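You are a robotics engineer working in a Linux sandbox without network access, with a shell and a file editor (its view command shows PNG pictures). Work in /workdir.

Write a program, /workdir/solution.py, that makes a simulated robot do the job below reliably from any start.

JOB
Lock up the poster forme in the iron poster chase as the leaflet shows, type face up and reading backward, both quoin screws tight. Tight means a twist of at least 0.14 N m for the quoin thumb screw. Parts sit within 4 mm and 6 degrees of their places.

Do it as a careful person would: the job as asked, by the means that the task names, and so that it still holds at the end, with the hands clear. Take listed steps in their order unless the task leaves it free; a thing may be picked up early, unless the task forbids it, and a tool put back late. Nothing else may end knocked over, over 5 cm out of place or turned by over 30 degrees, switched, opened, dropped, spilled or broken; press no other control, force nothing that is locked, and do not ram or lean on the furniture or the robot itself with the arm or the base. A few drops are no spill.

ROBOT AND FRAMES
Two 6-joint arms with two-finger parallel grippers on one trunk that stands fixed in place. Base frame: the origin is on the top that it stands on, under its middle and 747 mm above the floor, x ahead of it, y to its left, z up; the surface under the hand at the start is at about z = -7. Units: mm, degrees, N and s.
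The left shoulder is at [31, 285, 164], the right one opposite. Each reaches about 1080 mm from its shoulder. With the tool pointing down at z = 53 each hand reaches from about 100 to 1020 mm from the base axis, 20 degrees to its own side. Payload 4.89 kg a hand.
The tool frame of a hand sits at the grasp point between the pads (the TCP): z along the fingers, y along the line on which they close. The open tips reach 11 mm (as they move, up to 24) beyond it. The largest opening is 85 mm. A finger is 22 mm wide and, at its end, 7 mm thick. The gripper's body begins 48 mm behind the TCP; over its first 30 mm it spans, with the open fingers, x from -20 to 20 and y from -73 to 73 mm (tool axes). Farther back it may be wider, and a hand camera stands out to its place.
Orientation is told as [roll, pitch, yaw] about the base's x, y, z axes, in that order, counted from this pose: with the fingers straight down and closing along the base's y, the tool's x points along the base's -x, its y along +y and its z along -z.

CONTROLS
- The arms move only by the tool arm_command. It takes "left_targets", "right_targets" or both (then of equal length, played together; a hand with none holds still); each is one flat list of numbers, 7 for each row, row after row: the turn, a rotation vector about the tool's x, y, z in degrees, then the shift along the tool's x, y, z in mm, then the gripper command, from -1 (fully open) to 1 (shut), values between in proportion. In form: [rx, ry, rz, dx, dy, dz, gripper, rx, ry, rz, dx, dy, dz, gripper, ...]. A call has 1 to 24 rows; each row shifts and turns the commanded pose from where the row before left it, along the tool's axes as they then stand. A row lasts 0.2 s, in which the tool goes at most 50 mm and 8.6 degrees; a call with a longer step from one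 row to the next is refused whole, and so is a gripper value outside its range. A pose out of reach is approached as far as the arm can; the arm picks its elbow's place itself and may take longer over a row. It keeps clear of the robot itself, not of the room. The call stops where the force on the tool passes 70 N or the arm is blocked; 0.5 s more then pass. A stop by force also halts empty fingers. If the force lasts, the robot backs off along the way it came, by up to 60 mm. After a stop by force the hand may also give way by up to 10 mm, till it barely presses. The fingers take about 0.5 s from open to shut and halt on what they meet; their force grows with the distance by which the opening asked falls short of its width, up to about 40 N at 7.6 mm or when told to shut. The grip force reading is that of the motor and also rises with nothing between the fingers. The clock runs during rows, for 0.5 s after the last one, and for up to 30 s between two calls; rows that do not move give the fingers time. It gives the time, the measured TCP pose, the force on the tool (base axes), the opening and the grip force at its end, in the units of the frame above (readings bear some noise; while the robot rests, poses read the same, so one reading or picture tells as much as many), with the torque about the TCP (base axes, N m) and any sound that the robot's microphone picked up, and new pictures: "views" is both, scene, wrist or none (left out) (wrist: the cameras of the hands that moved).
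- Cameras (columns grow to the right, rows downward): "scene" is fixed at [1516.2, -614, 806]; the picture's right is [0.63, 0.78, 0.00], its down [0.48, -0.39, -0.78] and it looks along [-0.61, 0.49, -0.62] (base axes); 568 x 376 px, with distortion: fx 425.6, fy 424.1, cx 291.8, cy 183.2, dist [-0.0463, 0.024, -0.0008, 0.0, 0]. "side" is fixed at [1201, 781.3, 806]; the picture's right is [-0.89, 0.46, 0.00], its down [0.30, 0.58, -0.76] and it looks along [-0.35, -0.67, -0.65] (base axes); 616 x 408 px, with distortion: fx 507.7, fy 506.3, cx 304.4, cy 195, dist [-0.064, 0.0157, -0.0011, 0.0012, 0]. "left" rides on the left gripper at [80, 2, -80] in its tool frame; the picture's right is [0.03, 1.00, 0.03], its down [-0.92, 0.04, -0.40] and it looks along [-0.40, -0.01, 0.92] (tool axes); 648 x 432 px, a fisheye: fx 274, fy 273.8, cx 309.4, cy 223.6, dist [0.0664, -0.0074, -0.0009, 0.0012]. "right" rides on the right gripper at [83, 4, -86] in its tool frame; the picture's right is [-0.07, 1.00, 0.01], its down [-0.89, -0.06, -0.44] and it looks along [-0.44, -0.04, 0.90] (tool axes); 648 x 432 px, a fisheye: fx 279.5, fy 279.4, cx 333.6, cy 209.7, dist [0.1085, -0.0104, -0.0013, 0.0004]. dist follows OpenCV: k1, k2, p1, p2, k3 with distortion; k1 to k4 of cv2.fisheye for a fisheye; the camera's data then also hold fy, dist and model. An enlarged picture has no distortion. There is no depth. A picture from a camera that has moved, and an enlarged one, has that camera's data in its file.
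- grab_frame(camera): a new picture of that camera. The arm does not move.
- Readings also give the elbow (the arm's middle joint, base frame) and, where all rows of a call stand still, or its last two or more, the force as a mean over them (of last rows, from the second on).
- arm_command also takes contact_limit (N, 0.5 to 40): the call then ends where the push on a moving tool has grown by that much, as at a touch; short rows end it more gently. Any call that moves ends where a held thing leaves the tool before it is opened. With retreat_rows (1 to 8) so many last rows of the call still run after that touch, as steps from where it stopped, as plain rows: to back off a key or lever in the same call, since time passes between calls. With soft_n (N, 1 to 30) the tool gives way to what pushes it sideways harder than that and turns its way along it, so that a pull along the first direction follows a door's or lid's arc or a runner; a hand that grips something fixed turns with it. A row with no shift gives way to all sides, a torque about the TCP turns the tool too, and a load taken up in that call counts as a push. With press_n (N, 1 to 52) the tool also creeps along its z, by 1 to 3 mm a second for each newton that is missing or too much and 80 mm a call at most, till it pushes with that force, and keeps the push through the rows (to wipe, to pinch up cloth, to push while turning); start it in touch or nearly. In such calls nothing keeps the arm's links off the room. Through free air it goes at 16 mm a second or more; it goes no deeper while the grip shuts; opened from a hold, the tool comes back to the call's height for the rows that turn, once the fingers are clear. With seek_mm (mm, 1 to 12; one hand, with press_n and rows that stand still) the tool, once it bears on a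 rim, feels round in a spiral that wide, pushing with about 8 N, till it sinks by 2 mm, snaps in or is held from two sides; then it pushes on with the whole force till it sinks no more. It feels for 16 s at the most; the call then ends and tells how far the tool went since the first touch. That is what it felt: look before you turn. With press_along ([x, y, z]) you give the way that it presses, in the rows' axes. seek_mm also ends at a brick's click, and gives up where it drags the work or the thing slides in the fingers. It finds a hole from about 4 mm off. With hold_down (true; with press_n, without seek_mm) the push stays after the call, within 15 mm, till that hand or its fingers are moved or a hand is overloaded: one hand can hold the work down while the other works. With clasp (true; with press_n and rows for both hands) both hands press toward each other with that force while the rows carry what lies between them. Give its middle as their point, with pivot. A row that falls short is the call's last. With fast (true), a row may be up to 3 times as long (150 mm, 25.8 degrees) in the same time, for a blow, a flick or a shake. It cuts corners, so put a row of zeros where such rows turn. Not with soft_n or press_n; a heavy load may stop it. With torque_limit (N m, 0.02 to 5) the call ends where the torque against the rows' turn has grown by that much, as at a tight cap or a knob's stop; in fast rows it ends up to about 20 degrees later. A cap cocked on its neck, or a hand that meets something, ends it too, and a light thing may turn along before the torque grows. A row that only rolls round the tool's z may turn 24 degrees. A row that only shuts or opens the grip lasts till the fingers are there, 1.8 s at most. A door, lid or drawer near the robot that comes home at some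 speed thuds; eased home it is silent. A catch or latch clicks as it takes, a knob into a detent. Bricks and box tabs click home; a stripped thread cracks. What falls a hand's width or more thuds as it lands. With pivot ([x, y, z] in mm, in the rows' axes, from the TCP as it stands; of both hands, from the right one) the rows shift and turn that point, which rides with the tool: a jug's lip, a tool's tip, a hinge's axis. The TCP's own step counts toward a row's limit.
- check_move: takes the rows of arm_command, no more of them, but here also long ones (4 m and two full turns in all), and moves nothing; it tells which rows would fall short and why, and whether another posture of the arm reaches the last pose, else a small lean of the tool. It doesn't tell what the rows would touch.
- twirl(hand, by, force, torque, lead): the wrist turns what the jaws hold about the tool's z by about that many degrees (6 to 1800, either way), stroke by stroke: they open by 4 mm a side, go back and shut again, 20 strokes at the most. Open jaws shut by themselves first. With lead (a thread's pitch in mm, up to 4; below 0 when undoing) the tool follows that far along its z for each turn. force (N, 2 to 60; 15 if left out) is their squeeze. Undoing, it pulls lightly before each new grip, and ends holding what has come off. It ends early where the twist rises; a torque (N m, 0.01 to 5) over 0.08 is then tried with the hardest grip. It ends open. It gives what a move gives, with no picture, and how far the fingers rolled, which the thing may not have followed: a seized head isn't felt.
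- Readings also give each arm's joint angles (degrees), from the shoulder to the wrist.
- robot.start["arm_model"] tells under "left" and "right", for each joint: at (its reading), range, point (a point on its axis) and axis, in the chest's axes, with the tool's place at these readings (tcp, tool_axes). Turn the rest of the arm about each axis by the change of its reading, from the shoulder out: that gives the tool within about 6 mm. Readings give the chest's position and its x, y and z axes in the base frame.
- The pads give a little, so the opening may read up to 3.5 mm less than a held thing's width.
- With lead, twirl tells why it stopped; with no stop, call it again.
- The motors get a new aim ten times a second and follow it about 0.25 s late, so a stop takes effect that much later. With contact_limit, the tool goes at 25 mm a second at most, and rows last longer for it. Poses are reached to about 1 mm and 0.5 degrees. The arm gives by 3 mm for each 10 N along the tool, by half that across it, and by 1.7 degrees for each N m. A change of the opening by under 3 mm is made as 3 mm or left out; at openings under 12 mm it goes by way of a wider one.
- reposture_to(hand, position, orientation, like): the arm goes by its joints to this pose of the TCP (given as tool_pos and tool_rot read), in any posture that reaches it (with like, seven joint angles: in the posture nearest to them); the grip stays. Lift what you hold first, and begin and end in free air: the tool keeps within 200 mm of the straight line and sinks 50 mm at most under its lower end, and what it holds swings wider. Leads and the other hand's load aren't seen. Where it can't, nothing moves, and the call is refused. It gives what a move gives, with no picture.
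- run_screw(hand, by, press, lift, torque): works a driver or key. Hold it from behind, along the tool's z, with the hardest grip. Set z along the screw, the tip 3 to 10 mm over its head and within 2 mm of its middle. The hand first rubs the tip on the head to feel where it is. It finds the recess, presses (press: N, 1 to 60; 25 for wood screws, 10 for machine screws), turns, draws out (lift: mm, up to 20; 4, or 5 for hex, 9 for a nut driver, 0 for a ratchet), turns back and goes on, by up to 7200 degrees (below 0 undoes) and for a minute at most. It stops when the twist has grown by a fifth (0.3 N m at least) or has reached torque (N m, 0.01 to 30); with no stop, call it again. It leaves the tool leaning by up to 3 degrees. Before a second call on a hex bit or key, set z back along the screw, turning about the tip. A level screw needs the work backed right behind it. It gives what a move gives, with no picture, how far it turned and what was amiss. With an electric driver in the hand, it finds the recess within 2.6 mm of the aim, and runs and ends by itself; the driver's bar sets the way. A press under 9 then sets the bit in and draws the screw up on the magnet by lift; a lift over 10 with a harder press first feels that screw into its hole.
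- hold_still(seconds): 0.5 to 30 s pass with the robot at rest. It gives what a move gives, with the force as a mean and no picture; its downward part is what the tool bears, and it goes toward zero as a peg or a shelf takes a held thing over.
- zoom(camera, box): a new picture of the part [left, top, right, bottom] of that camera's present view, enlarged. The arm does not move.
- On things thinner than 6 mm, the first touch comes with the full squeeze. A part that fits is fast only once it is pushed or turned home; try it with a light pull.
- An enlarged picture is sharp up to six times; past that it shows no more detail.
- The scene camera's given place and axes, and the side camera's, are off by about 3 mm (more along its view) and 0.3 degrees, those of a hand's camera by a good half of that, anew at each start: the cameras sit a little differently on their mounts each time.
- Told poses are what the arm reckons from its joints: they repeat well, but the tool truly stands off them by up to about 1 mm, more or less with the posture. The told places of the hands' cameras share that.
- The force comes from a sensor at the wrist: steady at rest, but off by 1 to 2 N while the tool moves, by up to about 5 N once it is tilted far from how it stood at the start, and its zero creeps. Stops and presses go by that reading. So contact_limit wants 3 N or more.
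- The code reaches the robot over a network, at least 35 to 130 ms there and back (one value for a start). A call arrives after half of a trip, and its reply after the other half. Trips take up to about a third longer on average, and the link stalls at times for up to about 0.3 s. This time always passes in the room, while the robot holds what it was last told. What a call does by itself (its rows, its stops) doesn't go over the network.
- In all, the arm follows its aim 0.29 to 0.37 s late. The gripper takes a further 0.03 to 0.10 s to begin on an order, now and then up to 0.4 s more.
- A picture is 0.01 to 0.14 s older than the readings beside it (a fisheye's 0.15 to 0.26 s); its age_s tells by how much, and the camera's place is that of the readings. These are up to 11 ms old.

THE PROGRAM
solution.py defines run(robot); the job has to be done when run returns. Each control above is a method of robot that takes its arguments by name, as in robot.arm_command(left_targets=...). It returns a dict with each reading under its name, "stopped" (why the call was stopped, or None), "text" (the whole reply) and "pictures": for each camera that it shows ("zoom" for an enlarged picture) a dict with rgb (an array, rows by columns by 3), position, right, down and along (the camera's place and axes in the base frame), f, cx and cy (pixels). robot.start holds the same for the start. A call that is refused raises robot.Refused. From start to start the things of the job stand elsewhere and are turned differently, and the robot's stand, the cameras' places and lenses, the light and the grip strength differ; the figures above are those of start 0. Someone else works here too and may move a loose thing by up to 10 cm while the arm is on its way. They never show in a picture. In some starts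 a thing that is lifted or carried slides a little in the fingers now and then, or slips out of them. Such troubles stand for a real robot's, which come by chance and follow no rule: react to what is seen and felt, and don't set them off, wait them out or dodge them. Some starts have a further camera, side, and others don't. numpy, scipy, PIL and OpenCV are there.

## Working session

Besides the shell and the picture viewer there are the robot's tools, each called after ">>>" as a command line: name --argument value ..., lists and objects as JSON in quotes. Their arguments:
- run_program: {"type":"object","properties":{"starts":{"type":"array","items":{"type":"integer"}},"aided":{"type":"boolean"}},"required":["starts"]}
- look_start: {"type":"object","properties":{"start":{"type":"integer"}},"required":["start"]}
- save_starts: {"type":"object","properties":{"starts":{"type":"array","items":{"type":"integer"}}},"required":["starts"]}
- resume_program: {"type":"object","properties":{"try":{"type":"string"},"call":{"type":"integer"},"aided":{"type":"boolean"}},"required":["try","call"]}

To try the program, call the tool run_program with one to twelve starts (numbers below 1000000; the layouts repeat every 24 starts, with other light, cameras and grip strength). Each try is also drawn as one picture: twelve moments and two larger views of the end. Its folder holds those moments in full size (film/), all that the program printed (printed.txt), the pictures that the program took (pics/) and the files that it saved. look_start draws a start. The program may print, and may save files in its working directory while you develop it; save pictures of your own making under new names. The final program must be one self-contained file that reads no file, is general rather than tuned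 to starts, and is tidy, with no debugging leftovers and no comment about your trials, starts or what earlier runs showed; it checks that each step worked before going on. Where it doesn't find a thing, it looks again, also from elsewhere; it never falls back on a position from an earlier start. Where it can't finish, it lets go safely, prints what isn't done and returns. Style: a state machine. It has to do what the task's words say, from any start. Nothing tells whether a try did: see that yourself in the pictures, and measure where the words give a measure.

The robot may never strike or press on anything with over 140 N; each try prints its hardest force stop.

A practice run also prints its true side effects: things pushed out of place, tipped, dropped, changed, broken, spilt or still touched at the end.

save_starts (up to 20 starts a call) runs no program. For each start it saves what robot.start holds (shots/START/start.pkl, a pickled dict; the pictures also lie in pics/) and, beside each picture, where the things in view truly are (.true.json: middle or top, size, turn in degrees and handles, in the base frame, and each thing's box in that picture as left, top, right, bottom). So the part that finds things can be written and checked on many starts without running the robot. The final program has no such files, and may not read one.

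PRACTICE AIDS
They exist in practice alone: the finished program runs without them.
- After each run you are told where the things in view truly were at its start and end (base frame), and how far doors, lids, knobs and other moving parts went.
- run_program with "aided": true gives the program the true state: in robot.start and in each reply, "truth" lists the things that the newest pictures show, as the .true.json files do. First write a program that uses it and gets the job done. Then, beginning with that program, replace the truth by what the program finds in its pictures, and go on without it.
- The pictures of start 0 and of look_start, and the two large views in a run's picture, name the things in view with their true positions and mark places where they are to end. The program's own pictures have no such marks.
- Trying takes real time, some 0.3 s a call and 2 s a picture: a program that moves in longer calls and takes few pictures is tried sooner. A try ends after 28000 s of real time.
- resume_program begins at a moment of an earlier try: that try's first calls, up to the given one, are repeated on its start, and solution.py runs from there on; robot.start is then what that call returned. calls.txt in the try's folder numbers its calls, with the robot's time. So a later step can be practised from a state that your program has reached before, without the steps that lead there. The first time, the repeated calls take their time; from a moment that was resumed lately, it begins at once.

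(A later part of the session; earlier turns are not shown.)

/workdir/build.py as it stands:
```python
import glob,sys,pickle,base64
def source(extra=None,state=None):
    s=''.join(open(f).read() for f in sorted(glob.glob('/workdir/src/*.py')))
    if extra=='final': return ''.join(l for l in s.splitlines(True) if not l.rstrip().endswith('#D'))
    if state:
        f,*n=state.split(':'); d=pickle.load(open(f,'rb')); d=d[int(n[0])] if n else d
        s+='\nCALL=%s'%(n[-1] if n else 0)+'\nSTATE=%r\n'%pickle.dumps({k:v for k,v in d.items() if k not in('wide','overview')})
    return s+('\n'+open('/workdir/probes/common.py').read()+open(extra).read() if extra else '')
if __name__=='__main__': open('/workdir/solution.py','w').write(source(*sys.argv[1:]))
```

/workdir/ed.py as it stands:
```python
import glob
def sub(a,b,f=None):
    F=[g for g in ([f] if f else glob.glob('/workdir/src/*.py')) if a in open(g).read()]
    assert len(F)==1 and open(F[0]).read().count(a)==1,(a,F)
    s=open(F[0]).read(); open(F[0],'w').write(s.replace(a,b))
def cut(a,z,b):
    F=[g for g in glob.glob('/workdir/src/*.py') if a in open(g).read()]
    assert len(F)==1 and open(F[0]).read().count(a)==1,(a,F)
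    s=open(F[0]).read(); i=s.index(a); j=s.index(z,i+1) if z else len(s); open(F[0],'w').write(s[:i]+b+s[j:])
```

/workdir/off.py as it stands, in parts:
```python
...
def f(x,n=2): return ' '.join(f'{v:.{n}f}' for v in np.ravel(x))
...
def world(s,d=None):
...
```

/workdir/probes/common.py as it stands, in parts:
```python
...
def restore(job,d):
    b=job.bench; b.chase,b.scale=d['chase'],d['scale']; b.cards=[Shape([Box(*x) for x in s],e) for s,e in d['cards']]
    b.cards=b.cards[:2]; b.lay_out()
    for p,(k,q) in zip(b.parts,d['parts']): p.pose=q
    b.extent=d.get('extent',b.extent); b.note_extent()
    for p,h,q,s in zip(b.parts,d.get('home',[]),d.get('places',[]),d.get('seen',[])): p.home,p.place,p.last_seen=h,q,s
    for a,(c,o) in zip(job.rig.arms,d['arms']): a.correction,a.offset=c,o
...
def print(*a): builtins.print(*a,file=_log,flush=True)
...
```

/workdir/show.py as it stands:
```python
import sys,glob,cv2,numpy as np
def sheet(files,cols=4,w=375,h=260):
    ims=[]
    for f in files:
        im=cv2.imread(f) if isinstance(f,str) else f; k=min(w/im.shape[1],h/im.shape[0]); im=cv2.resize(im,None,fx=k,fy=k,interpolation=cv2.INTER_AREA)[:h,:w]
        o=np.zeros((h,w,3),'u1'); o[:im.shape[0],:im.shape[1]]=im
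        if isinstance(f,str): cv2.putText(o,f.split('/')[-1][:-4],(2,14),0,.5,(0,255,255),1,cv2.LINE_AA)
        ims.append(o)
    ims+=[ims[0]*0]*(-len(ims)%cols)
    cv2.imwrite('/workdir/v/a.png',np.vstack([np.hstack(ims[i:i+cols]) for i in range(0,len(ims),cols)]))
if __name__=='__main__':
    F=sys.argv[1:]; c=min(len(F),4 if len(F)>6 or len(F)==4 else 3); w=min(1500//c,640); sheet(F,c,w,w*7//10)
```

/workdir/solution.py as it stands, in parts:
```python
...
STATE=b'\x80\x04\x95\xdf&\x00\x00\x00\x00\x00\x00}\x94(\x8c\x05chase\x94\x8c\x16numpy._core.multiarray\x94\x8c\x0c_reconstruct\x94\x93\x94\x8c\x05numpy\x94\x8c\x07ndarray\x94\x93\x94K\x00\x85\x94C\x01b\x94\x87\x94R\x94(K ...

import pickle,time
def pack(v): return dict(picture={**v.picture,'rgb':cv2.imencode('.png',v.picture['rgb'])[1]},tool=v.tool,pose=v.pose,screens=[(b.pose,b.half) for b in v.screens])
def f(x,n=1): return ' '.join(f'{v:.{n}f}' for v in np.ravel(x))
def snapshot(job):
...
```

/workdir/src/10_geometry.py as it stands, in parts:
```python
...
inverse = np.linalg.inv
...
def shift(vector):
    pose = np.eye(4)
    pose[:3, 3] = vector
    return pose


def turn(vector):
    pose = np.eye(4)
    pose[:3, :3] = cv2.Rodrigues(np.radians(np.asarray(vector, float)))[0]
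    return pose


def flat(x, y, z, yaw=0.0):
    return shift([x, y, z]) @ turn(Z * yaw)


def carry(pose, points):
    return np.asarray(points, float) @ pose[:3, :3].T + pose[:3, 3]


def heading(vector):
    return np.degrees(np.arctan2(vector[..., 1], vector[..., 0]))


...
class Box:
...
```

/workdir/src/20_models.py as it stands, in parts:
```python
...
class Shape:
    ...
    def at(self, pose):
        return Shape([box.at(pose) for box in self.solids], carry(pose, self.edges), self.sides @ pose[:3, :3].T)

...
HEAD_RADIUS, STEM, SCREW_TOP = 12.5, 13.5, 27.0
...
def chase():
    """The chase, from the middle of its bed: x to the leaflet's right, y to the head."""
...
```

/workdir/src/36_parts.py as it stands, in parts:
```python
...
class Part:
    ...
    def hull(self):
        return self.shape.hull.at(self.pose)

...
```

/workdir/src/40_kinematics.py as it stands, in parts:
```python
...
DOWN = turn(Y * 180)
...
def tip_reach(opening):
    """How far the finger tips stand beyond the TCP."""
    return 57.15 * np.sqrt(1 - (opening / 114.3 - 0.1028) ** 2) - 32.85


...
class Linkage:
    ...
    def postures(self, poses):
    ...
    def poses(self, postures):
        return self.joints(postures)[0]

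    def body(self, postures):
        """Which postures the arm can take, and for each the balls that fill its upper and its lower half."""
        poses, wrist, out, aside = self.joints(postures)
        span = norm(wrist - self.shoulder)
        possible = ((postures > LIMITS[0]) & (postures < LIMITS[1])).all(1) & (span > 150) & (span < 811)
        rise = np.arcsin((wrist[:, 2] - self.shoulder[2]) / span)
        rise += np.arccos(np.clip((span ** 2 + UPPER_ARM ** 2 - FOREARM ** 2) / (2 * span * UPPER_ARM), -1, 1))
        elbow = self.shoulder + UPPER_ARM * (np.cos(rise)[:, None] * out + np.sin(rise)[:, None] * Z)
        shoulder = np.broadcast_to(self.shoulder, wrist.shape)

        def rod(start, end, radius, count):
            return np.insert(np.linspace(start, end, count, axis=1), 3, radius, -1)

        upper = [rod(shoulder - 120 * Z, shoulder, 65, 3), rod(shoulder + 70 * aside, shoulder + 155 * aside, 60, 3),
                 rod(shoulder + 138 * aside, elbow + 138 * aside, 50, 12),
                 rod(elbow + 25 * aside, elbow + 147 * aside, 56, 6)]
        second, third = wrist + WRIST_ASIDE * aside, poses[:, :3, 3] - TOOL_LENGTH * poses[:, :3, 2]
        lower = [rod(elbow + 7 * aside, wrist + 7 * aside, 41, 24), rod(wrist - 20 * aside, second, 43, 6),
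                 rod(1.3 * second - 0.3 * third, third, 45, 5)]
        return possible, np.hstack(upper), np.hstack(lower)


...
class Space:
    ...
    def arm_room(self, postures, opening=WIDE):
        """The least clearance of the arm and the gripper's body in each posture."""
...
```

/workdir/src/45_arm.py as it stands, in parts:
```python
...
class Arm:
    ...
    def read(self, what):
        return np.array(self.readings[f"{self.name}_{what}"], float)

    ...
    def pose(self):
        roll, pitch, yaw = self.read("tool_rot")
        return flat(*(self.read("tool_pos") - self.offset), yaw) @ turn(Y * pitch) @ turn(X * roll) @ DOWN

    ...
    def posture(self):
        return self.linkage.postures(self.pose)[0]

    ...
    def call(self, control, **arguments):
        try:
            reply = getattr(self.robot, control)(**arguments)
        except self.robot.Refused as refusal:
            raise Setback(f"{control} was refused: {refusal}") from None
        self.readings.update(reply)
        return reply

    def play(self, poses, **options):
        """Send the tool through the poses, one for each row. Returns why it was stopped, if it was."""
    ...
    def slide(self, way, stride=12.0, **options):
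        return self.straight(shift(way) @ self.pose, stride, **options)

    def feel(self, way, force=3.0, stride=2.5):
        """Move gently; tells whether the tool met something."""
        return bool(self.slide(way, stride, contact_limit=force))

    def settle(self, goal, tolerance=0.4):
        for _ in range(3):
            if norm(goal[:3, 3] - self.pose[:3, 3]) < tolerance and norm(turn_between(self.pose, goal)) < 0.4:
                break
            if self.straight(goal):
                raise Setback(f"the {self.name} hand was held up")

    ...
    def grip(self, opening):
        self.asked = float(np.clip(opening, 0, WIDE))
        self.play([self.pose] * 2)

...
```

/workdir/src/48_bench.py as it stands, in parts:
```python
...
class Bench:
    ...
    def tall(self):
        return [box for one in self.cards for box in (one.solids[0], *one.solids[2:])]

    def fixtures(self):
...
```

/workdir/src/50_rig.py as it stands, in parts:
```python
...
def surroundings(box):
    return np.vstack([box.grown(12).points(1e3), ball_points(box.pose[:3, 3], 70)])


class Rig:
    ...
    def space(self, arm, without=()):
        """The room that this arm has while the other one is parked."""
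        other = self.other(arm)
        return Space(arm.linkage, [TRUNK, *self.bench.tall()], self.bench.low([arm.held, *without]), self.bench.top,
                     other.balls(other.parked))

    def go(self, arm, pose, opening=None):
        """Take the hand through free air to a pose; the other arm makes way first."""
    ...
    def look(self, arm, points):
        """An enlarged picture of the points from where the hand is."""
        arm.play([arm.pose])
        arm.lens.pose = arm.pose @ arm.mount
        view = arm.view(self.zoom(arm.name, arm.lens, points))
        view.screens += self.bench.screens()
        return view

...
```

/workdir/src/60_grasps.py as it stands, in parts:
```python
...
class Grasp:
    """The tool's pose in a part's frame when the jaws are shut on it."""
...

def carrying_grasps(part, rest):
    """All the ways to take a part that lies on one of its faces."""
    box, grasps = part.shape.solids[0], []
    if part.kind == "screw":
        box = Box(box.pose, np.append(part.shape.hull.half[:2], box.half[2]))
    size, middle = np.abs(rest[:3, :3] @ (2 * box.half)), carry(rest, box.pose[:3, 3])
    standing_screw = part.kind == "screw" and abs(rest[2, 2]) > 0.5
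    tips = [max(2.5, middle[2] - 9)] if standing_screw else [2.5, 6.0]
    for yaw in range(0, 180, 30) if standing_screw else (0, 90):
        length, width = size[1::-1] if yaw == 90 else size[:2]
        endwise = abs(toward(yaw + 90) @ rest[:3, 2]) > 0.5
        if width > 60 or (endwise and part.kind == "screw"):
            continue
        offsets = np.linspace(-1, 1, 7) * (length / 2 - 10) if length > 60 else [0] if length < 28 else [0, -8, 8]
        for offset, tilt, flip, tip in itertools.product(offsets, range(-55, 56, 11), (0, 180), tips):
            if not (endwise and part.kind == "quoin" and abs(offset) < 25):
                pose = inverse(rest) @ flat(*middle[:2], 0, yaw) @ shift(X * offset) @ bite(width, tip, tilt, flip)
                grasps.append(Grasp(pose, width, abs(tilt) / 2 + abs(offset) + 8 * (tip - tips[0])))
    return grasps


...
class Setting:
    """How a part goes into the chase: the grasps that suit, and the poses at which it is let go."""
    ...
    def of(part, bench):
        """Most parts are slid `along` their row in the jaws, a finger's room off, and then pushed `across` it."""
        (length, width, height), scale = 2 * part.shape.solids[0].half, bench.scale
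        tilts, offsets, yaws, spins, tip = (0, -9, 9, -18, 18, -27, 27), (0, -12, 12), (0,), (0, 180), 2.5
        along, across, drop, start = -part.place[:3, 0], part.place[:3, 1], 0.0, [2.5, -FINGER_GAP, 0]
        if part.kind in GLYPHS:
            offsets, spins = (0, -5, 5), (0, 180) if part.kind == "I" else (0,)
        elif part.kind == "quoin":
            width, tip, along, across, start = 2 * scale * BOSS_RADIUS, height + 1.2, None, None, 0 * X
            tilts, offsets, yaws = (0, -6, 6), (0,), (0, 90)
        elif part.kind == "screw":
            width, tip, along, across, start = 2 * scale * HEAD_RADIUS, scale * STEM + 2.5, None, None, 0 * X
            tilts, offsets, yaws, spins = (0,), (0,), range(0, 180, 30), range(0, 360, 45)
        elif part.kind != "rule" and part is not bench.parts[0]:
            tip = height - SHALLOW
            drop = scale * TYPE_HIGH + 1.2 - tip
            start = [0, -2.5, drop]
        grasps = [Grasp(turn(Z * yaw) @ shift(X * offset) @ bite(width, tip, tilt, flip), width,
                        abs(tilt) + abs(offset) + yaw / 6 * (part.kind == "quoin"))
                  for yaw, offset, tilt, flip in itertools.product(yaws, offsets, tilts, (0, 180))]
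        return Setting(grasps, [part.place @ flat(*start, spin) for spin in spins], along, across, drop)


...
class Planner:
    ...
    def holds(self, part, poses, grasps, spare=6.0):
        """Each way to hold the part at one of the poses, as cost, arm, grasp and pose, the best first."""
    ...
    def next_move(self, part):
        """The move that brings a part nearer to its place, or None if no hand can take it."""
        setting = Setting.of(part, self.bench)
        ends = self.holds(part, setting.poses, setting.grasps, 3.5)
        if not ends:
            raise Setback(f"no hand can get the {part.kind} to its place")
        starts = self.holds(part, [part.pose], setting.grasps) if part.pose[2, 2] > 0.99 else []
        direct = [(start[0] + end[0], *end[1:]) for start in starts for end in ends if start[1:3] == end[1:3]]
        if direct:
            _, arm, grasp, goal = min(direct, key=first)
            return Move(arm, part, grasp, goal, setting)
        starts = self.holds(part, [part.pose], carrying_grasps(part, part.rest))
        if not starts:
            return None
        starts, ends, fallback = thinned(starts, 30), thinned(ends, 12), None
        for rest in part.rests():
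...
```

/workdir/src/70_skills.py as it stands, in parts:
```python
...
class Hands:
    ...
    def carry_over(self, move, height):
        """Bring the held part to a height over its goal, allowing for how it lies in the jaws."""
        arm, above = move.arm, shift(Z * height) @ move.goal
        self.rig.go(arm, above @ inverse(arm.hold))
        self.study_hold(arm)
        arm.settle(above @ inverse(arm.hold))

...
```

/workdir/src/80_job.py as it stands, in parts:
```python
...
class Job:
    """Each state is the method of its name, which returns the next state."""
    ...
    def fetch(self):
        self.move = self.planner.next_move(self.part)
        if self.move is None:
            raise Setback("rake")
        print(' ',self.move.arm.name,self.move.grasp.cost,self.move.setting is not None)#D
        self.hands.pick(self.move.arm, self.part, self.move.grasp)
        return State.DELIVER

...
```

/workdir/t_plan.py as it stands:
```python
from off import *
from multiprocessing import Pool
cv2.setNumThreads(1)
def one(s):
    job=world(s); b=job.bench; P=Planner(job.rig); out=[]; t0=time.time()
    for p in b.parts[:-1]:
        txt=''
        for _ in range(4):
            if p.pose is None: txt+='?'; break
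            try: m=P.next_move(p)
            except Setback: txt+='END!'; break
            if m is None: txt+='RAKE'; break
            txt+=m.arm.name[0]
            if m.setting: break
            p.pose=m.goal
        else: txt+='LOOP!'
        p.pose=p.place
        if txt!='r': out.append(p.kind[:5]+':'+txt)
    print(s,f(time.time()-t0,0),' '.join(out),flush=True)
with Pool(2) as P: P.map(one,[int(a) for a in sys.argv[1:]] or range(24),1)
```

```bash
cd /workdir; cut -c1-420 runs/023_start63/log.txt; ls runs/023_start63/pics/*.png; python show.py $(ls runs/023_start63/pics/*zoom.png | tail -8)
```

```text
  left 5.5 False
  see screw 0.49 moved 1.3 -0.1 0.0 at 502.8 121.2
  grip 24.5 24.5 88.7 err 0.2 -0.1 -0.5 F -0.1 1.5 -0.4
  lifted F -0.2 0.7 -0.8 -0.110 -0.030 0.040
  hold -0.9 0.3 1.2 r 0.5 -0.1 -2.3 0.81 0.77 0.77
  hold 0.2 0.0 0.4 r 0.2 -0.6 -2.1 0.80 0.72 0.72
over z 4.18 xy -0.39 0.11 roll 4.0 F 0.1 0.8 -1.5 M -0.090 0.040 0.030 o 24.5  {}
down z -0.52 xy -0.59 0.11 roll 4.0 F 0.7 1.1 -1.1 M -0.150 0.120 0.060 o 24.5  {}
down z -4.52 xy -0.69 0.11 roll 4.0 F 0.9 0.6 -1.1 M -0.080 0.140 0.060 o 24.5  {}
down z -8.82 xy -1.09 0.51 roll 4.0 F 0.6 1.1 -0.9 M -0.140 0.100 0.080 o 24.5  {}
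down z -13.12 xy -1.09 0.41 roll 4.0 F 0.6 1.0 -0.2 M -0.140 0.060 0.070 o 24.5  {}
down z -17.22 xy -1.19 0.41 roll 4.0 F 0.8 0.8 -0.6 M -0.110 0.110 0.070 o 24.5  {}
seek z -35.72 xy -4.89 1.21 roll 5.1 F 0.9 0.6 2.8 M -0.020 0.130 0.040 o 24.5  [-48.1, -389.9, 574.2] left joints allow a turn about the tool's z of: [170.0, -180.0] the left tool went since the first touch: [0.4, -1.1, 0.0] chest position: [0.1, 0.0, 164.0] chest axes: [[1.0, 0.0, 0.0001], [0.0, 1.0, 0.0], [-0.0001, 0.0, 1.0]] hardest press of base, trunk or arm so far: 46 N {}
turn z -35.72 xy -4.79 1.01 roll 64.0 F 0.7 1.2 0.2 M -0.150 0.120 0.060 o 24.5  {}
turn z -36.02 xy -4.99 1.31 roll 124.1 F 0.4 0.4 2.5 M -0.030 0.050 0.040 o 24.5  {}
open z -37.42 xy -5.39 1.21 roll 124.1 F 0.1 0.4 -0.8 M -0.050 0.030 0.040 o 33.6  {}
shut z -37.62 xy -5.39 1.11 roll 3.9 F 0.5 0.9 -0.1 M -0.120 0.080 0.050 o 21.6  {}
open z -37.72 xy -5.39 1.11 roll 3.9 F 0.3 0.9 0.0 M -0.120 0.030 0.060 o 32.4  {}
runs/023_start63/pics/631_zoom.png
runs/023_start63/pics/632_scene.png
runs/023_start63/pics/633_left.png
runs/023_start63/pics/634_right.png
runs/023_start63/pics/638_zoom.png
runs/023_start63/pics/645_zoom.png
runs/023_start63/pics/648_zoom.png
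runs/023_start63/pics/656_zoom.png
runs/023_start63/pics/663_zoom.png
runs/023_start63/pics/667_zoom.png
runs/023_start63/pics/671_zoom.png
runs/023_start63/pics/674_zoom.png
runs/023_start63/pics/679_zoom.png
```

View /workdir/v/a.png

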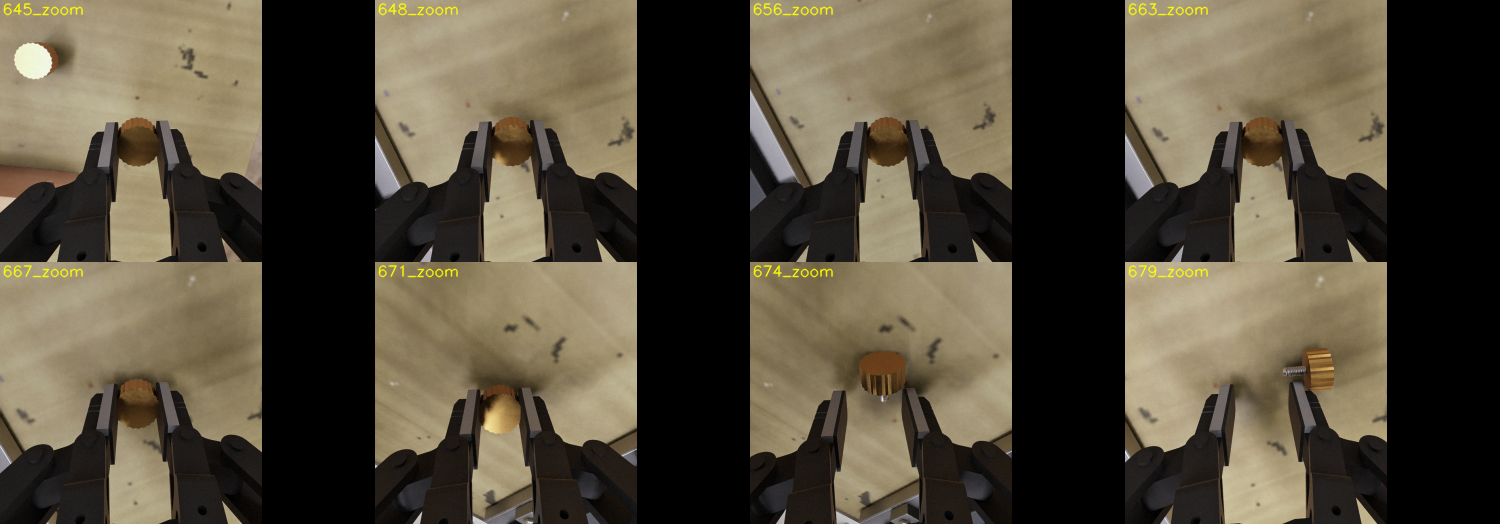

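```bash
cd /workdir && cat > t.py <<'E'
from off import *
for s in range(24):
    j=world(s); b=j.bench; I=inverse(b.chase)
    print(s,f([*b.chase[:2,3],heading(b.chase[:,0])],0),[f([*carry(I,c.solids[1].pose[:3,3])[:2],heading((I@c.solids[1].pose)[:,0]),c.solids[1].half[1]*2],0) for c in b.cards])
E
python t.py; cat probes/lean.py | head -40; cat runs/022_start63/log.txt | cut -c1-200 | head -40
```

```text
0 785 -46 96 ['239 229 -90 435', '-235 240 89 435']
1 702 -151 86 ['239 228 -90 425', '-244 232 89 426']
2 784 -125 83 ['240 229 -90 403', '-223 232 87 403']
3 787 -111 83 ['242 227 -91 404', '-223 244 90 406']
4 757 -93 86 ['238 229 -90 434', '-246 243 89 431']
5 782 26 90 ['239 229 -90 400', '-196 231 89 400']
6 757 52 88 ['-239 235 90 443', '243 225 -90 438']
7 789 -86 86 ['-241 236 90 425', '240 229 -90 425']
8 781 -17 92 ['238 230 -91 437', '-284 244 88 442']
9 567 -239 4 ['239 228 -89 433', '-241 238 90 437']
10 751 -37 83 ['239 229 -90 396', '-269 220 90 396']
11 774 -116 89 ['-256 234 91 433', '245 220 -91 436']
12 770 20 88 ['240 229 -90 426', '-248 245 91 428']
13 787 -40 91 ['247 236 -90 431', '-260 251 90 433']
14 754 -52 88 ['-225 235 91 444', '239 230 -90 444']
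15 718 -72 93 ['237 228 -90 398', '-238 246 92 403']
16 764 -21 89 ['238 229 -90 395', '-265 248 89 395']
17 745 -117 90 ['239 229 -90 415', '-241 237 90 417']
18 776 -22 87 ['256 234 -90 431', '-213 247 90 434']
19 757 -95 88 ['238 227 -90 420', '-258 242 92 419']
20 786 2 85 ['240 229 -90 415', '-240 243 90 417']
21 785 73 92 ['238 229 -90 438', '-240 237 90 439']
22 802 -82 92 ['-281 260 92 395', '242 230 -91 393']
23 758 -37 87 ['239 223 -90 424', '-218 240 90 426']
def main(robot):
    job=Job(robot); restore(job,pickle.loads(STATE)); rig=job.rig; rng=np.random.default_rng(1); out=[]
    for arm in rig.arms[:1]:
        sp=rig.space(arm); n=0; L=arm.linkage
        while n<16:
            P=np.array([rng.uniform(-22,25),rng.uniform(620,800),65,rng.choice([0,15,30,45]),0,rng.choice([-90,90])]); T=L.poses(P)[0]
            zs=np.arange(0,260,5.); Ps=L.postures([shift(Z*z)@T for z in zs]); R=sp.arm_room(Ps)
            ok,up,lo=L.body(Ps); W=np.hstack([up[:,8:],lo]); C=np.min([(b.distance(W[...,:3])-W[...,3]).min(1) for b in job.bench.tall()],0)
            if (job.bench.cards[1].solids[0].distance(W[0,:,:3])-W[0,:,3]).min()<20: continue
            H=placed_balls(L.poses(Ps),hand_balls(WIDE)); HC=np.min([(b.distance(H[...,:3])-H[...,3]).min() for b in job.bench.tall()])
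            if not(-60<C[0]<5 and HC>50 and (C>45).any()): continue
            i=np.argmax(C>45)
            if not ok[:i+1].all(): continue
            n+=1; hi=Ps[i]+[0,-120,200,0,0,0]
            rig.go(arm,L.poses(hi)[0]); arm.travel(np.linspace(arm.posture,Ps[i],30))
            for j in range(i-1,-1,-1):
                arm.straight(L.poses(Ps[j])[0],3); txt=[l for l in arm.readings['text'].split('\n') if 'leant' in l]
                if txt or C[j]<-15: break
            out.append((arm.name,arm.pose,txt,arm.read('elbow'))); pickle.dump(out,open('lean.pkl','wb'))
            arm.straight(L.poses(Ps[i])[0],25); arm.travel(np.linspace(arm.posture,hi,30))
  !! 80 the right upper arm leant on something, up to 13 N
  !! 81 the right upper arm leant on something, up to 12 N
  !! 98 the right upper arm leant on something, up to 5 N
  !! 99 the right upper arm leant on something, up to 5 N
  !! 117 the right upper arm leant on something, up to 5 N
  !! 118 the right upper arm leant on something, up to 4 N
  !! 131 the right upper arm leant on something, up to 10 N
  !! 132 the right upper arm leant on something, up to 9 N
  !! 151 the right upper arm leant on something, up to 8 N
  !! 152 the right upper arm leant on something, up to 8 N
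  !! 172 the right upper arm leant on something, up to 6 N
  !! 173 the right upper arm leant on something, up to 6 N
  !! 188 the right upper arm leant on something, up to 16 N
  !! 189 the right upper arm leant on something, up to 14 N
  !! 216 the right upper arm leant on something, up to 9 N
  !! 217 the right upper arm leant on something, up to 9 N
  !! 233 the right upper arm leant on something, up to 29 N
  !! 234 the right upper arm leant on something, up to 28 N
  !! 252 the right upper arm leant on something, up to 4 N
  !! 253 the right upper arm leant on something, up to 4 N
  !! 269 the right upper arm leant on something, up to 5 N
  !! 270 the right upper arm leant on something, up to 5 N
  !! 288 the right upper arm leant on something, up to 14 N
  !! 289 the right upper arm leant on something, up to 12 N
  !! 305 the right upper arm leant on something, up to 13 N
  !! 306 the right upper arm leant on something, up to 13 N
  !! 332 the right upper arm leant on something, up to 5 N
  !! 333 the right upper arm leant on something, up to 5 N
  !! 353 the right forearm leant on something, up to 10 N
  !! 354 the right forearm leant on something, up to 9 N
  !! 367 the right upper arm leant on something, up to 8 N
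  !! 368 the right upper arm leant on something, up to 7 N
```

```bash
cd /workdir && cat > e.py <<'E'
from ed import *
sub('''        return [box for one in self.cards for box in (one.solids[0], *one.solids[2:])]
''','''        """The cards and their struts; the leaflet, which leans away from the chase, needs more room above it."""
        boxes = []
        for face, _, *struts in (one.solids for one in self.cards):
            extra = 13.5 * Z * (face.pose[:3, 2] @ self.chase[:3, 1] > 0)
            boxes += [Box(face.pose @ shift(extra), face.half + extra), *struts]
        return boxes
''')
sub("elbow + 138 * aside, 50, 12)","elbow + 138 * aside, 54, 12)")
sub('''        elif part.kind == "screw":
            width, tip, along, across, start = 2 * scale * HEAD_RADIUS, scale * STEM + 2.5, None, None, 0 * X
            tilts, offsets, yaws, spins = (0,), (0,), range(0, 180, 30), range(0, 360, 45)
''','''        elif part.kind == "screw":
            grasps = head_grasps(part, range(0, 180, 30), (0, -15, 15, -30, 30, -45, 45, -55, 55))
            return Setting(grasps, [part.place @ turn(Z * spin) for spin in range(0, 360, 20)])
''')
sub('''def carrying_grasps(part, rest):''','''def head_grasps(part, yaws, tilts):
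    """Grasps across a screw's head; the tilts count from its axis."""
    width, middle = part.shape.size[0], part.shape.solids[0].pose[:3, 3]
    jaws = DOWN @ shift(Z * (3.5 - tip_reach(width)))
    return [Grasp(flat(*middle, yaw) @ turn(Y * tilt) @ turn(Z * flip) @ jaws, width, abs(tilt))
            for yaw, tilt, flip in itertools.product(yaws, tilts, (0, 180))]


def carrying_grasps(part, rest):''')
sub('''        starts = self.holds(part, [part.pose], setting.grasps) if part.pose[2, 2] > 0.99 else []
''','''        level = [grasp for grasp in setting.grasps if abs((part.pose @ grasp.pose)[2, 1]) < 0.05]
        starts = self.holds(part, [part.pose], level)
''')
E
python e.py; time python t_plan.py
```

```text
1 6 A:rr side :rr quoin:lr quoin:RAKE screw:l
2 6 beech:rr rule:lr S:rr side :ll quoin:RAKE screw:lr screw:l
0 23 beech:RAKE I:RAKE R:RAKE P:RAKE rule:l E:rr beech:ll side :l quoin:ll screw:l screw:llllLOOP!
3 16 beech:llllLOOP! rule:lr A:rr beech:lr side :rl quoin:RAKE screw:lr screw:?
4 7 beech:rr N:rr I:RAKE rule:lr L:RAKE beech:lr side :ll quoin:RAKE screw:lr screw:l
5 4 beech:l rule:RAKE E:RAKE A:RAKE S:rr beech:l side :ll quoin:ll screw:l screw:l
6 6 beech:lr R:RAKE rule:RAKE E:rr beech:ll side :RAKE quoin:RAKE screw:l screw:?
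7 5 beech:RAKE P:rr rule:lr L:rr side :l quoin:RAKE quoin:RAKE screw:lr screw:l
9 2 quoin:RAKE
10 4 beech:l rule:RAKE side :ll quoin:ll screw:l screw:l
11 4 beech:lr I:RAKE L:rr S:rr beech:RAKE side :ll quoin:RAKE screw:?
8 14 beech:llllLOOP! T:RAKE N:RAKE P:rr S:RAKE beech:l side :rr quoin:RAKE quoin:ll screw:l screw:?
12 6 beech:lr T:RAKE R:rr P:rr rule:RAKE E:RAKE beech:l quoin:ll quoin:RAKE screw:l screw:?
14 13 beech:RAKE P:rr rule:llllLOOP! E:RAKE S:RAKE beech:l side :rl quoin:RAKE screw:lr screw:?
15 2 beech:l rule:l side :rr quoin:l screw:l screw:?
16 4 beech:rl N:RAKE I:RAKE rule:l beech:l side :rl quoin:ll screw:l screw:l
17 2 beech:RAKE I:rr beech:RAKE side :RAKE quoin:l screw:l screw:l
18 22 beech:rr rule:llllLOOP! L:rr beech:RAKE side :RAKE quoin:lr screw:RAKE screw:?
19 5 beech:RAKE I:RAKE R:rr rule:rr beech:rr quoin:lr screw:?
13 57 beech:llllLOOP! rule:llllLOOP! E:RAKE A:rr beech:RAKE side :ll quoin:llllLOOP! screw:l screw:?
20 6 beech:RAKE R:RAKE rule:RAKE A:RAKE beech:l side :ll quoin:lr screw:l screw:l
22 5 beech:l P:RAKE rule:ll E:rr S:rr beech:RAKE side :ll quoin:lr screw:l screw:?
21 15 beech:llllLOOP! I:RAKE P:RAKE rule:ll L:rr A:rl S:RAKE beech:RAKE side :ll quoin:l quoin:rl screw:l screw:l
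23 18 beech:RAKE P:rr rule:ll beech:l side :RAKE quoin:llllLOOP! screw:RAKE screw:?
real	2m9.899s
user	3m59.200s
sys	0m7.111s
```

```bash
cd /workdir && cat > probes/screw.py <<'E'
def main(robot):
    job=Job(robot); restore(job,pickle.loads(STATE)); H=job.hands; b=job.bench; rig=job.rig
    def st(tag,r=None):
        print(tag,'z',f((arm.pose[2,3]-z0),2),'xy',f((arm.pose-aim)[:2,3],2),'roll',f(arm.posture[5]),'F',f(arm.force),'M',f(arm.read('moment'),2),'o',arm.opening,r or '',[l for l in arm.readings['text'].split('\n') if not l.startswith(('left','right','chest','t:','hardest'))])
    for part in b.parts[-3:-1]:
        job.part=part; job.fetch(); m=job.move; arm=m.arm
        z0=(m.goal@m.grasp.pose)[2,3]
        H.carry_over(m,14)
        aim=m.goal@inverse(arm.hold); aim[2,3]=z0
        arm.settle(shift(Z*4)@aim,0.3); st('over')
        rig.look(arm,surroundings(part.shape.hull.at(arm.pose@arm.hold)))
        for i in range(5):
            t=arm.feel(Z*-4,3,0.8); st('down',t)
            if t: break
        if arm.pose[2,3]-z0>-3:
            r=arm.play([arm.pose]*3,press_n=4,seek_mm=3,press_along=(-arm.pose[2,:3]).tolist()); st('seek')
        rig.look(arm,surroundings(part.shape.hull.at(arm.pose@arm.hold)))
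        part.pose=shift(Z*(arm.pose[2,3]-z0))@part.place; arm.held=None
        arm.grip(36); st('open'); arm.slide(Z*40)
        _,arm,g,_=job.planner.holds(part,[part.pose],head_grasps(part,range(0,180,15),[0]))[0]
        P=arm.linkage.postures(part.pose@g.pose)[0]; P[5]=-60; aim=arm.linkage.poses(P)[0]; z0=(part.place@g.pose)[2,3]
        print(arm.name,f(rig.space(arm,[part]).arm_room(P+np.outer(range(-90,200,30),[0,0,0,0,0,1]),36),0))
        rig.go(arm,shift(Z*40)@aim,0)
        rig.look(arm,surroundings(part.hull))
        arm.feel(Z*-45,3,1.5); print('top',arm.pose[2,3]-tip_reach(0)-part.place[2,3],arm.force); arm.slide(Z*8); arm.grip(36)
        arm.settle(shift(Z*14)@aim); arm.feel((aim-arm.pose)[:3,3]); st('at')
        rig.look(arm,surroundings(part.hull))
        if part is b.parts[-2]:
            for k in range(3):
                r=arm.call('twirl',hand=arm.name,by=720,torque=0.2,lead=1.0); st('twirl')
                if r['stopped']: break
        else:
          for k in range(14):
            arm.grip(20); st('shut')
            if arm.opening<22: break
            for j in range(2):
                p=arm.pose
                r=arm.play([p@turn(Z*10*i) for i in range(1,7)],press_n=3,torque_limit=0.1); st('turn',r)
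                if r: break
            if r:
                for j in range(8):
                    arm.play([arm.pose@turn(Z*5)]*2); st('more')
                    if arm.read('moment')[2]>0.26: break
                break
            arm.grip(33); st('open')
            p=arm.pose; arm.play([p@turn(Z*-20*i) for i in range(1,7)])
        arm.grip(36); st('open')
        rig.look(arm,surroundings(part.hull))
        arm.slide(Z*20); arm.grip(0); arm.feel(Z*-45,3,1.5); print('top',arm.pose[2,3]-tip_reach(0)-part.place[2,3],arm.force); arm.slide(Z*40); arm.grip(60)
        rig.look(arm,surroundings(part.hull))
E
python build.py probes/screw.py runs/020_start63/S.pkl:578
```

```text
(no output)
```

>>> resume_program --try "020_start63" --call 578

```text
start 63: the program ran to its end; ended at 1238 s after 173 calls; force stops 0; side effects: none; picture: runs/024_start63/film.png
truly, at the start (base frame, mm): poster letter p middle [874.0, -364.0, 9.0], turned 130.0 degrees; poster letter r middle [666.0, -331.0, 9.0], turned -155.0 degrees; poster letter i middle [703.0, -466.0, 9.0], turned 160.0 degrees; poster letter n middle [704.0, -248.0, 9.0], turned -164.0 degrees; poster letter t middle [884.0, -442.0, 9.0], turned 75.0 degrees; poster letter s middle [641.0, -250.0, 9.0], turned 95.0 degrees; poster letter a middle [928.0, -105.0, 9.0], turned -156.0 degrees; poster letter l middle [905.0, -252.0, 9.0], turned 146.0 degrees; poster letter e middle [829.0, -259.0, 9.0], turned -79.0 degrees; beech furniture stick middle [962.0, 66.0, 6.0], turned 154.0 degrees; beech furniture stick middle [708.0, 138.0, 6.0], turned 70.0 degrees; brass rule middle [855.0, 427.0, 9.0], turned -138.0 degrees; red side stick middle [610.0, 166.0, 6.0], turned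 97.0 degrees; steel quoin middle [834.0, 249.0, 10.0], turned -150.0 degrees; steel quoin middle [784.0, -566.0, 10.0], turned 154.0 degrees; quoin thumb screw middle [615.0, 332.0, 11.0], turned 68.0 degrees
truly, at the end (base frame, mm): poster letter p middle [673.0, -41.0, 21.0], turned 93.0 degrees; poster letter r middle [674.0, -72.0, 21.0], turned 93.0 degrees; poster letter i middle [676.0, -95.0, 21.0], turned -87.0 degrees; poster letter n middle [677.0, -119.0, 21.0], turned 93.0 degrees; poster letter t middle [678.0, -150.0, 21.0], turned 93.0 degrees; poster letter s middle [734.0, -41.0, 21.0], turned 93.0 degrees; poster letter a middle [736.0, -78.0, 21.0], turned 93.0 degrees; poster letter l middle [737.0, -112.0, 21.0], turned 93.0 degrees; poster letter e middle [739.0, -144.0, 21.0], turned 93.0 degrees; beech furniture stick middle [770.0, -90.0, 17.0], turned 93.0 degrees; beech furniture stick middle [643.0, -97.0, 17.0], turned 93.0 degrees; brass rule middle [706.0, -93.0, 21.0], turned 93.0 degrees; red side stick middle [714.0, -16.0, 17.0], turned 3.0 degrees; steel quoin middle [712.0, 4.0, 21.0], turned -177.0 degrees; steel quoin middle [789.0, -89.0, 21.0], turned -88.0 degrees; quoin thumb screw middle [712.0, 4.0, 34.0], turned 50.0 degrees
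```

```bash
cd /workdir; cut -c1-330 runs/024_start63/log.txt;  python show.py $(ls runs/024_start63/pics/*zoom.png | tail -16)
```

```text
  left 15 True
  see screw 0.72 moved 1.7 -1.0 0.0 at 501.9 120.9
  grip 24.5 24.7 87.4 err 1.0 -0.3 0.1 F -0.8 1.4 0.4
  lifted F -0.6 1.6 -1.0 -0.250 -0.120 -0.020
  hold -0.8 0.9 1.2 r 1.9 -0.4 -1.3 0.85 0.81 0.80
  hold -0.9 0.2 0.9 r 0.1 -0.2 -0.1 0.91 0.83 0.83
over z 4.33 xy -0.33 -0.22 roll -9.4 F 0.3 1.7 0.2 M -0.22 0.04 -0.06 o 24.7  []
down z 0.93 xy -0.13 -0.02 roll -9.2 F -0.2 1.5 -0.3 M -0.23 -0.05 -0.04 o 24.7  []
  !! 607 stopped in row 6 (left hand): the force on the tool changed by as much as was asked; the commanded pose now lies on the row's line, as far along as the tool got
down z 0.13 xy -0.63 0.28 roll -9.2 F 0.0 1.3 0.3 M -0.18 -0.01 -0.03 o 24.7 True ["stopped in row 6 (left hand): the force on the tool changed by as much as was asked; the commanded pose now lies on the row's line, as far along as the tool got"]
  !! 608 the left tool went since the first touch: [2.7, -0.1, -6.9] stopped in row 3 (left hand): it sank and bears again, or is held from two sides; the commanded pose is now the measured one
seek z -6.67 xy 2.07 0.08 roll -9.2 F -0.4 0.7 0.2 M -0.10 -0.11 -0.02 o 24.5  ['the left tool went since the first touch: [2.7, -0.1, -6.9]', 'stopped in row 3 (left hand): it sank and bears again, or is held from two sides; the commanded pose is now the measured one']
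open z -6.67 xy 2.07 -0.02 roll -9.2 F -0.1 0.9 0.1 M -0.14 -0.05 -0.03 o 36.5  []
left 39 39 39 39 39 39 39 39 39 39
  !! 616 stopped in row 22 (left hand): the force on the tool changed by as much as was asked; the commanded pose now lies on the row's line, as far along as the tool got
top 19.806612426169536 [0.8 1.5 0.1]
at z -7.26 xy 0.47 -0.59 roll -59.9 F -0.3 0.8 -0.4 M -0.12 -0.07 0.02 o 36.0  []
shut z -6.96 xy 0.57 -0.69 roll -59.9 F -0.1 0.8 -0.1 M -0.12 -0.06 0.01 o 24.0  []
turn z -7.16 xy 0.47 -0.69 roll 0.0 F 0.7 0.9 2.3 M -0.13 0.06 0.03 o 24.0  []
turn z -7.26 xy 0.27 -0.79 roll 60.0 F 0.1 0.9 3.3 M -0.17 -0.08 0.04 o 24.0  []
open z -8.56 xy 0.17 -1.09 roll 60.0 F 0.4 1.9 0.0 M -0.26 0.04 0.03 o 32.9  []
shut z -8.86 xy 0.47 -1.09 roll -60.2 F 0.6 1.4 -0.2 M -0.22 0.07 0.01 o 24.0  []
turn z -9.06 xy 0.37 -0.99 roll 0.0 F 0.0 1.0 4.0 M -0.12 0.05 0.03 o 24.0  []
turn z -8.86 xy 0.37 -1.19 roll 60.0 F 0.6 1.0 2.7 M -0.20 0.08 0.03 o 24.0  []
open z -10.26 xy 0.07 -1.19 roll 60.0 F -0.1 1.1 -0.4 M -0.16 -0.02 0.03 o 32.9  []
shut z -10.46 xy -0.03 -0.99 roll -60.4 F 0.5 1.3 0.4 M -0.16 0.07 0.03 o 24.0  []
turn z -10.66 xy 0.07 -0.99 roll -0.1 F 0.2 0.8 2.6 M -0.10 0.05 0.02 o 24.0  []
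turn z -10.76 xy 0.17 -1.09 roll 59.9 F -0.3 1.0 3.2 M -0.13 -0.02 0.01 o 24.0  []
open z -12.26 xy 0.27 -0.99 roll 59.9 F 1.0 1.1 0.1 M -0.16 0.12 0.02 o 32.9  []
shut z -11.96 xy 0.27 -0.89 roll -60.1 F 1.2 0.1 0.1 M -0.02 0.15 0.02 o 24.0  []
turn z -12.06 xy 0.47 -1.09 roll 0.0 F -1.0 1.2 3.9 M -0.08 0.00 0.02 o 24.0  []
turn z -12.26 xy 0.47 -1.19 roll 60.0 F -1.4 0.8 2.8 M -0.10 -0.17 0.03 o 24.0  []
open z -13.56 xy -0.03 -1.09 roll 60.1 F -0.1 1.1 -0.2 M -0.16 -0.02 0.03 o 32.9  []
shut z -13.26 xy -0.13 -1.09 roll -60.0 F 0.8 0.8 0.9 M -0.12 0.13 0.02 o 24.0  []
turn z -13.36 xy -0.13 -0.99 roll 0.3 F -0.2 0.9 2.9 M -0.11 -0.02 0.03 o 24.0  []
turn z -13.56 xy -0.03 -0.99 roll 60.1 F -0.1 1.7 3.9 M -0.17 0.09 0.03 o 24.0  []
open z -13.56 xy -0.03 -0.99 roll 60.2 F 0.5 1.3 -0.4 M -0.19 0.06 0.02 o 32.9  []
shut z -14.86 xy 0.07 -0.69 roll -60.2 F -0.3 1.9 0.5 M -0.24 -0.03 0.01 o 24.0  []
turn z -15.06 xy 0.17 -0.89 roll -0.0 F -0.3 1.5 3.7 M -0.14 0.10 0.03 o 24.0  []
turn z -15.26 xy 0.07 -0.99 roll 60.0 F -0.7 1.8 3.8 M -0.19 0.04 0.04 o 24.0  []
open z -15.26 xy 0.07 -0.99 roll 60.2 F 0.1 1.1 -0.8 M -0.17 0.01 0.03 o 32.4  []
shut z -16.66 xy -0.23 -0.99 roll -60.4 F 0.5 0.1 0.2 M -0.03 0.07 0.03 o 24.0  []
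turn z -16.86 xy -0.23 -0.89 roll -0.0 F 0.0 1.2 2.9 M -0.16 0.03 0.04 o 24.0  []
turn z -17.06 xy -0.03 -0.79 roll 60.1 F 0.5 1.5 4.5 M -0.17 0.15 0.03 o 24.0  []
open z -17.06 xy -0.13 -0.79 roll 60.3 F 0.7 1.2 -0.5 M -0.18 0.10 0.02 o 32.4  []
shut z -18.76 xy 0.17 -0.69 roll -60.0 F 0.4 1.1 -0.6 M -0.16 0.06 0.02 o 24.0  []
turn z -18.96 xy 0.27 -0.89 roll -0.1 F -0.3 1.1 3.5 M -0.10 0.04 0.02 o 24.0  []
turn z -19.16 xy 0.17 -1.09 roll 60.0 F 0.5 1.0 2.5 M -0.13 0.12 0.03 o 24.0  []
open z -20.56 xy 0.07 -0.89 roll 60.0 F 0.5 1.5 -0.3 M -0.23 0.05 0.01 o 32.4  []
shut z -20.66 xy 0.07 -0.89 roll -60.2 F 0.6 0.2 0.7 M -0.04 0.06 0.00 o 24.0  []
turn z -20.76 xy 0.17 -0.79 roll -0.0 F -0.5 2.1 3.8 M -0.24 0.02 0.04 o 24.0  []
turn z -20.96 xy 0.27 -0.79 roll 60.3 F 1.1 1.7 2.6 M -0.24 0.14 0.04 o 24.0  []
open z -22.06 xy 0.17 -0.89 roll 59.9 F 0.7 1.5 -0.1 M -0.23 0.07 0.01 o 33.6  []
shut z -22.16 xy 0.17 -0.89 roll -60.2 F 0.3 1.4 0.2 M -0.20 0.02 0.03 o 24.0  []
turn z -22.26 xy 0.17 -0.99 roll 0.1 F 0.3 1.0 2.5 M -0.16 0.02 0.04 o 24.0  []
turn z -22.46 xy 0.07 -0.99 roll 60.3 F 0.2 1.2 2.1 M -0.15 0.05 0.03 o 24.0  []
open z -23.26 xy 0.17 -0.89 roll 59.7 F 0.1 1.3 -0.4 M -0.20 -0.02 0.02 o 33.6  []
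shut z -23.56 xy 0.37 -0.79 roll -60.1 F 0.6 1.5 1.0 M -0.24 0.04 0.02 o 24.0  []
turn z -23.76 xy 0.37 -0.89 roll 0.1 F -0.7 0.8 3.6 M -0.06 0.05 0.04 o 24.0  []
turn z -24.16 xy 0.57 -0.49 roll 60.1 F 0.8 3.7 3.1 M -0.20 -0.09 0.09 o 24.0  []
open z -24.26 xy 0.47 -0.49 roll 60.2 F 0.6 1.4 0.0 M -0.22 0.06 0.03 o 33.6  []
shut z -24.06 xy 0.37 -0.69 roll -60.4 F -0.5 1.0 4.8 M -0.12 -0.06 0.00 o 24.0  []
  !! 681 stopped in row 6 (left hand): the torque grew by the amount asked; the commanded pose is now the measured one
turn z -24.26 xy -0.03 -0.19 roll -1.1 F 0.4 1.5 0.6 M -0.19 0.01 -0.01 o 24.0 stopped in row 6 (left hand): the torque grew by the amount asked; the commanded pose is now the measured one ['stopped in row 6 (left hand): the torque grew by the amount asked; the commanded pose is now the measured one']
more z -24.06 xy -0.23 0.01 roll 3.6 F 0.5 1.2 -0.8 M -0.14 0.00 0.09 o 24.0  []
more z -24.06 xy -0.23 0.01 roll 8.7 F 0.1 0.7 0.3 M -0.09 -0.02 0.08 o 24.0  []
more z -24.06 xy -0.23 0.11 roll 13.7 F 0.6 1.4 -0.2 M -0.14 0.07 0.08 o 24.0  []
more z -24.06 xy -0.23 0.21 roll 18.8 F 0.8 0.8 -1.1 M -0.14 0.07 0.08 o 24.0  []
more z -24.06 xy -0.23 0.31 roll 23.9 F 0.4 1.4 -0.1 M -0.14 0.08 0.08 o 24.0  []
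more z -24.06 xy -0.33 0.31 roll 28.8 F 0.3 1.1 -0.2 M -0.10 0.03 0.07 o 24.0  []
more z -24.06 xy -0.33 0.41 roll 33.6 F 0.7 1.0 -0.5 M -0.09 0.09 0.09 o 24.0  []
more z -24.06 xy -0.33 0.41 roll 38.8 F 0.0 1.2 -0.2 M -0.15 0.00 0.07 o 24.0  []
open z -24.06 xy -0.33 0.41 roll 38.8 F 0.5 1.0 -0.5 M -0.15 0.05 0.02 o 36.5  []
  !! 695 stopped in row 3 (left hand): the force on the tool changed by as much as was asked; the commanded pose now lies on the row's line, as far along as the tool got
top 12.006612426169553 [0.8 2.1 0. ]
  left 15 True
  see screw 0.59 moved 1.1 0.3 0.0 at 333.0 79.2
  grip 24.5 24.5 75.3 err -0.1 1.0 -0.6 F 0.8 1.1 -0.2
  lifted F 0.3 1.3 -1.0 -0.190 0.060 0.060
  hold -0.1 1.2 0.0 r -0.1 -0.6 0.1 0.52 0.35 0.34
  hold -0.4 0.3 1.3 r 1.2 0.5 -0.5 0.82 0.77 0.77
over z 3.93 xy -0.43 -0.19 roll -4.8 F 0.3 0.5 -0.6 M -0.07 0.06 0.06 o 24.5  []
down z 0.73 xy -0.73 -0.09 roll -4.8 F 0.3 0.2 -0.6 M -0.04 0.06 0.05 o 24.5  []
  !! 723 stopped in row 6 (left hand): the force on the tool changed by as much as was asked; the commanded pose now lies on the row's line, as far along as the tool got
down z -0.57 xy -0.73 -0.29 roll -4.8 F 0.9 0.4 0.2 M -0.06 0.10 0.07 o 24.5 True ["stopped in row 6 (left hand): the force on the tool changed by as much as was asked; the commanded pose now lies on the row's line, as far along as the tool got"]
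  !! 724 the left tool went since the first touch: [0.4, -0.1, -6.8] stopped in row 3 (left hand): it sank and bears again, or is held from two sides; the commanded pose is now the measured one
seek z -7.17 xy -0.23 -0.19 roll -4.9 F -0.3 0.0 0.1 M 0.02 0.04 0.05 o 24.5  ['the left tool went since the first touch: [0.4, -0.1, -6.8]', 'stopped in row 3 (left hand): it sank and bears again, or is held from two sides; the commanded pose is now the measured one']
open z -7.17 xy -0.23 -0.19 roll -4.9 F 0.1 0.6 -0.6 M -0.06 0.04 0.06 o 35.5  []
left 38 38 38 38 38 38 38 38 38 38
  !! 732 stopped in row 22 (left hand): the force on the tool changed by as much as was asked; the commanded pose now lies on the row's line, as far along as the tool got
top 19.706612426169542 [-0.1  0.6  1.5]
at z -6.16 xy -0.02 -0.05 roll -60.1 F 0.1 1.4 -0.4 M -0.21 0.00 0.02 o 36.0  []
twirl z -8.36 xy 0.98 -0.75 roll 120.1 F 0.4 1.1 -0.2 M -0.19 0.04 0.03 o 34.3  ['fingers rolled: 720.0', 'strokes: 5']
twirl z -10.06 xy 0.08 -1.75 roll 120.0 F -0.2 1.0 -0.9 M -0.16 -0.05 0.02 o 34.1  ['fingers rolled: 720.0', 'strokes: 5']
twirl z -10.56 xy -0.22 -1.45 roll 120.2 F 0.3 1.7 -0.6 M -0.25 0.02 0.01 o 34.1  ['fingers rolled: 720.0', 'strokes: 5']
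open z -10.56 xy -0.32 -1.45 roll 120.2 F 0.6 1.6 -0.6 M -0.25 0.07 0.01 o 37.2  []
  !! 747 stopped in row 10 (left hand): the force on the tool changed by as much as was asked; the commanded pose now lies on the row's line, as far along as the tool got
top 14.006612426169553 [0.9 1.3 0.2]
```

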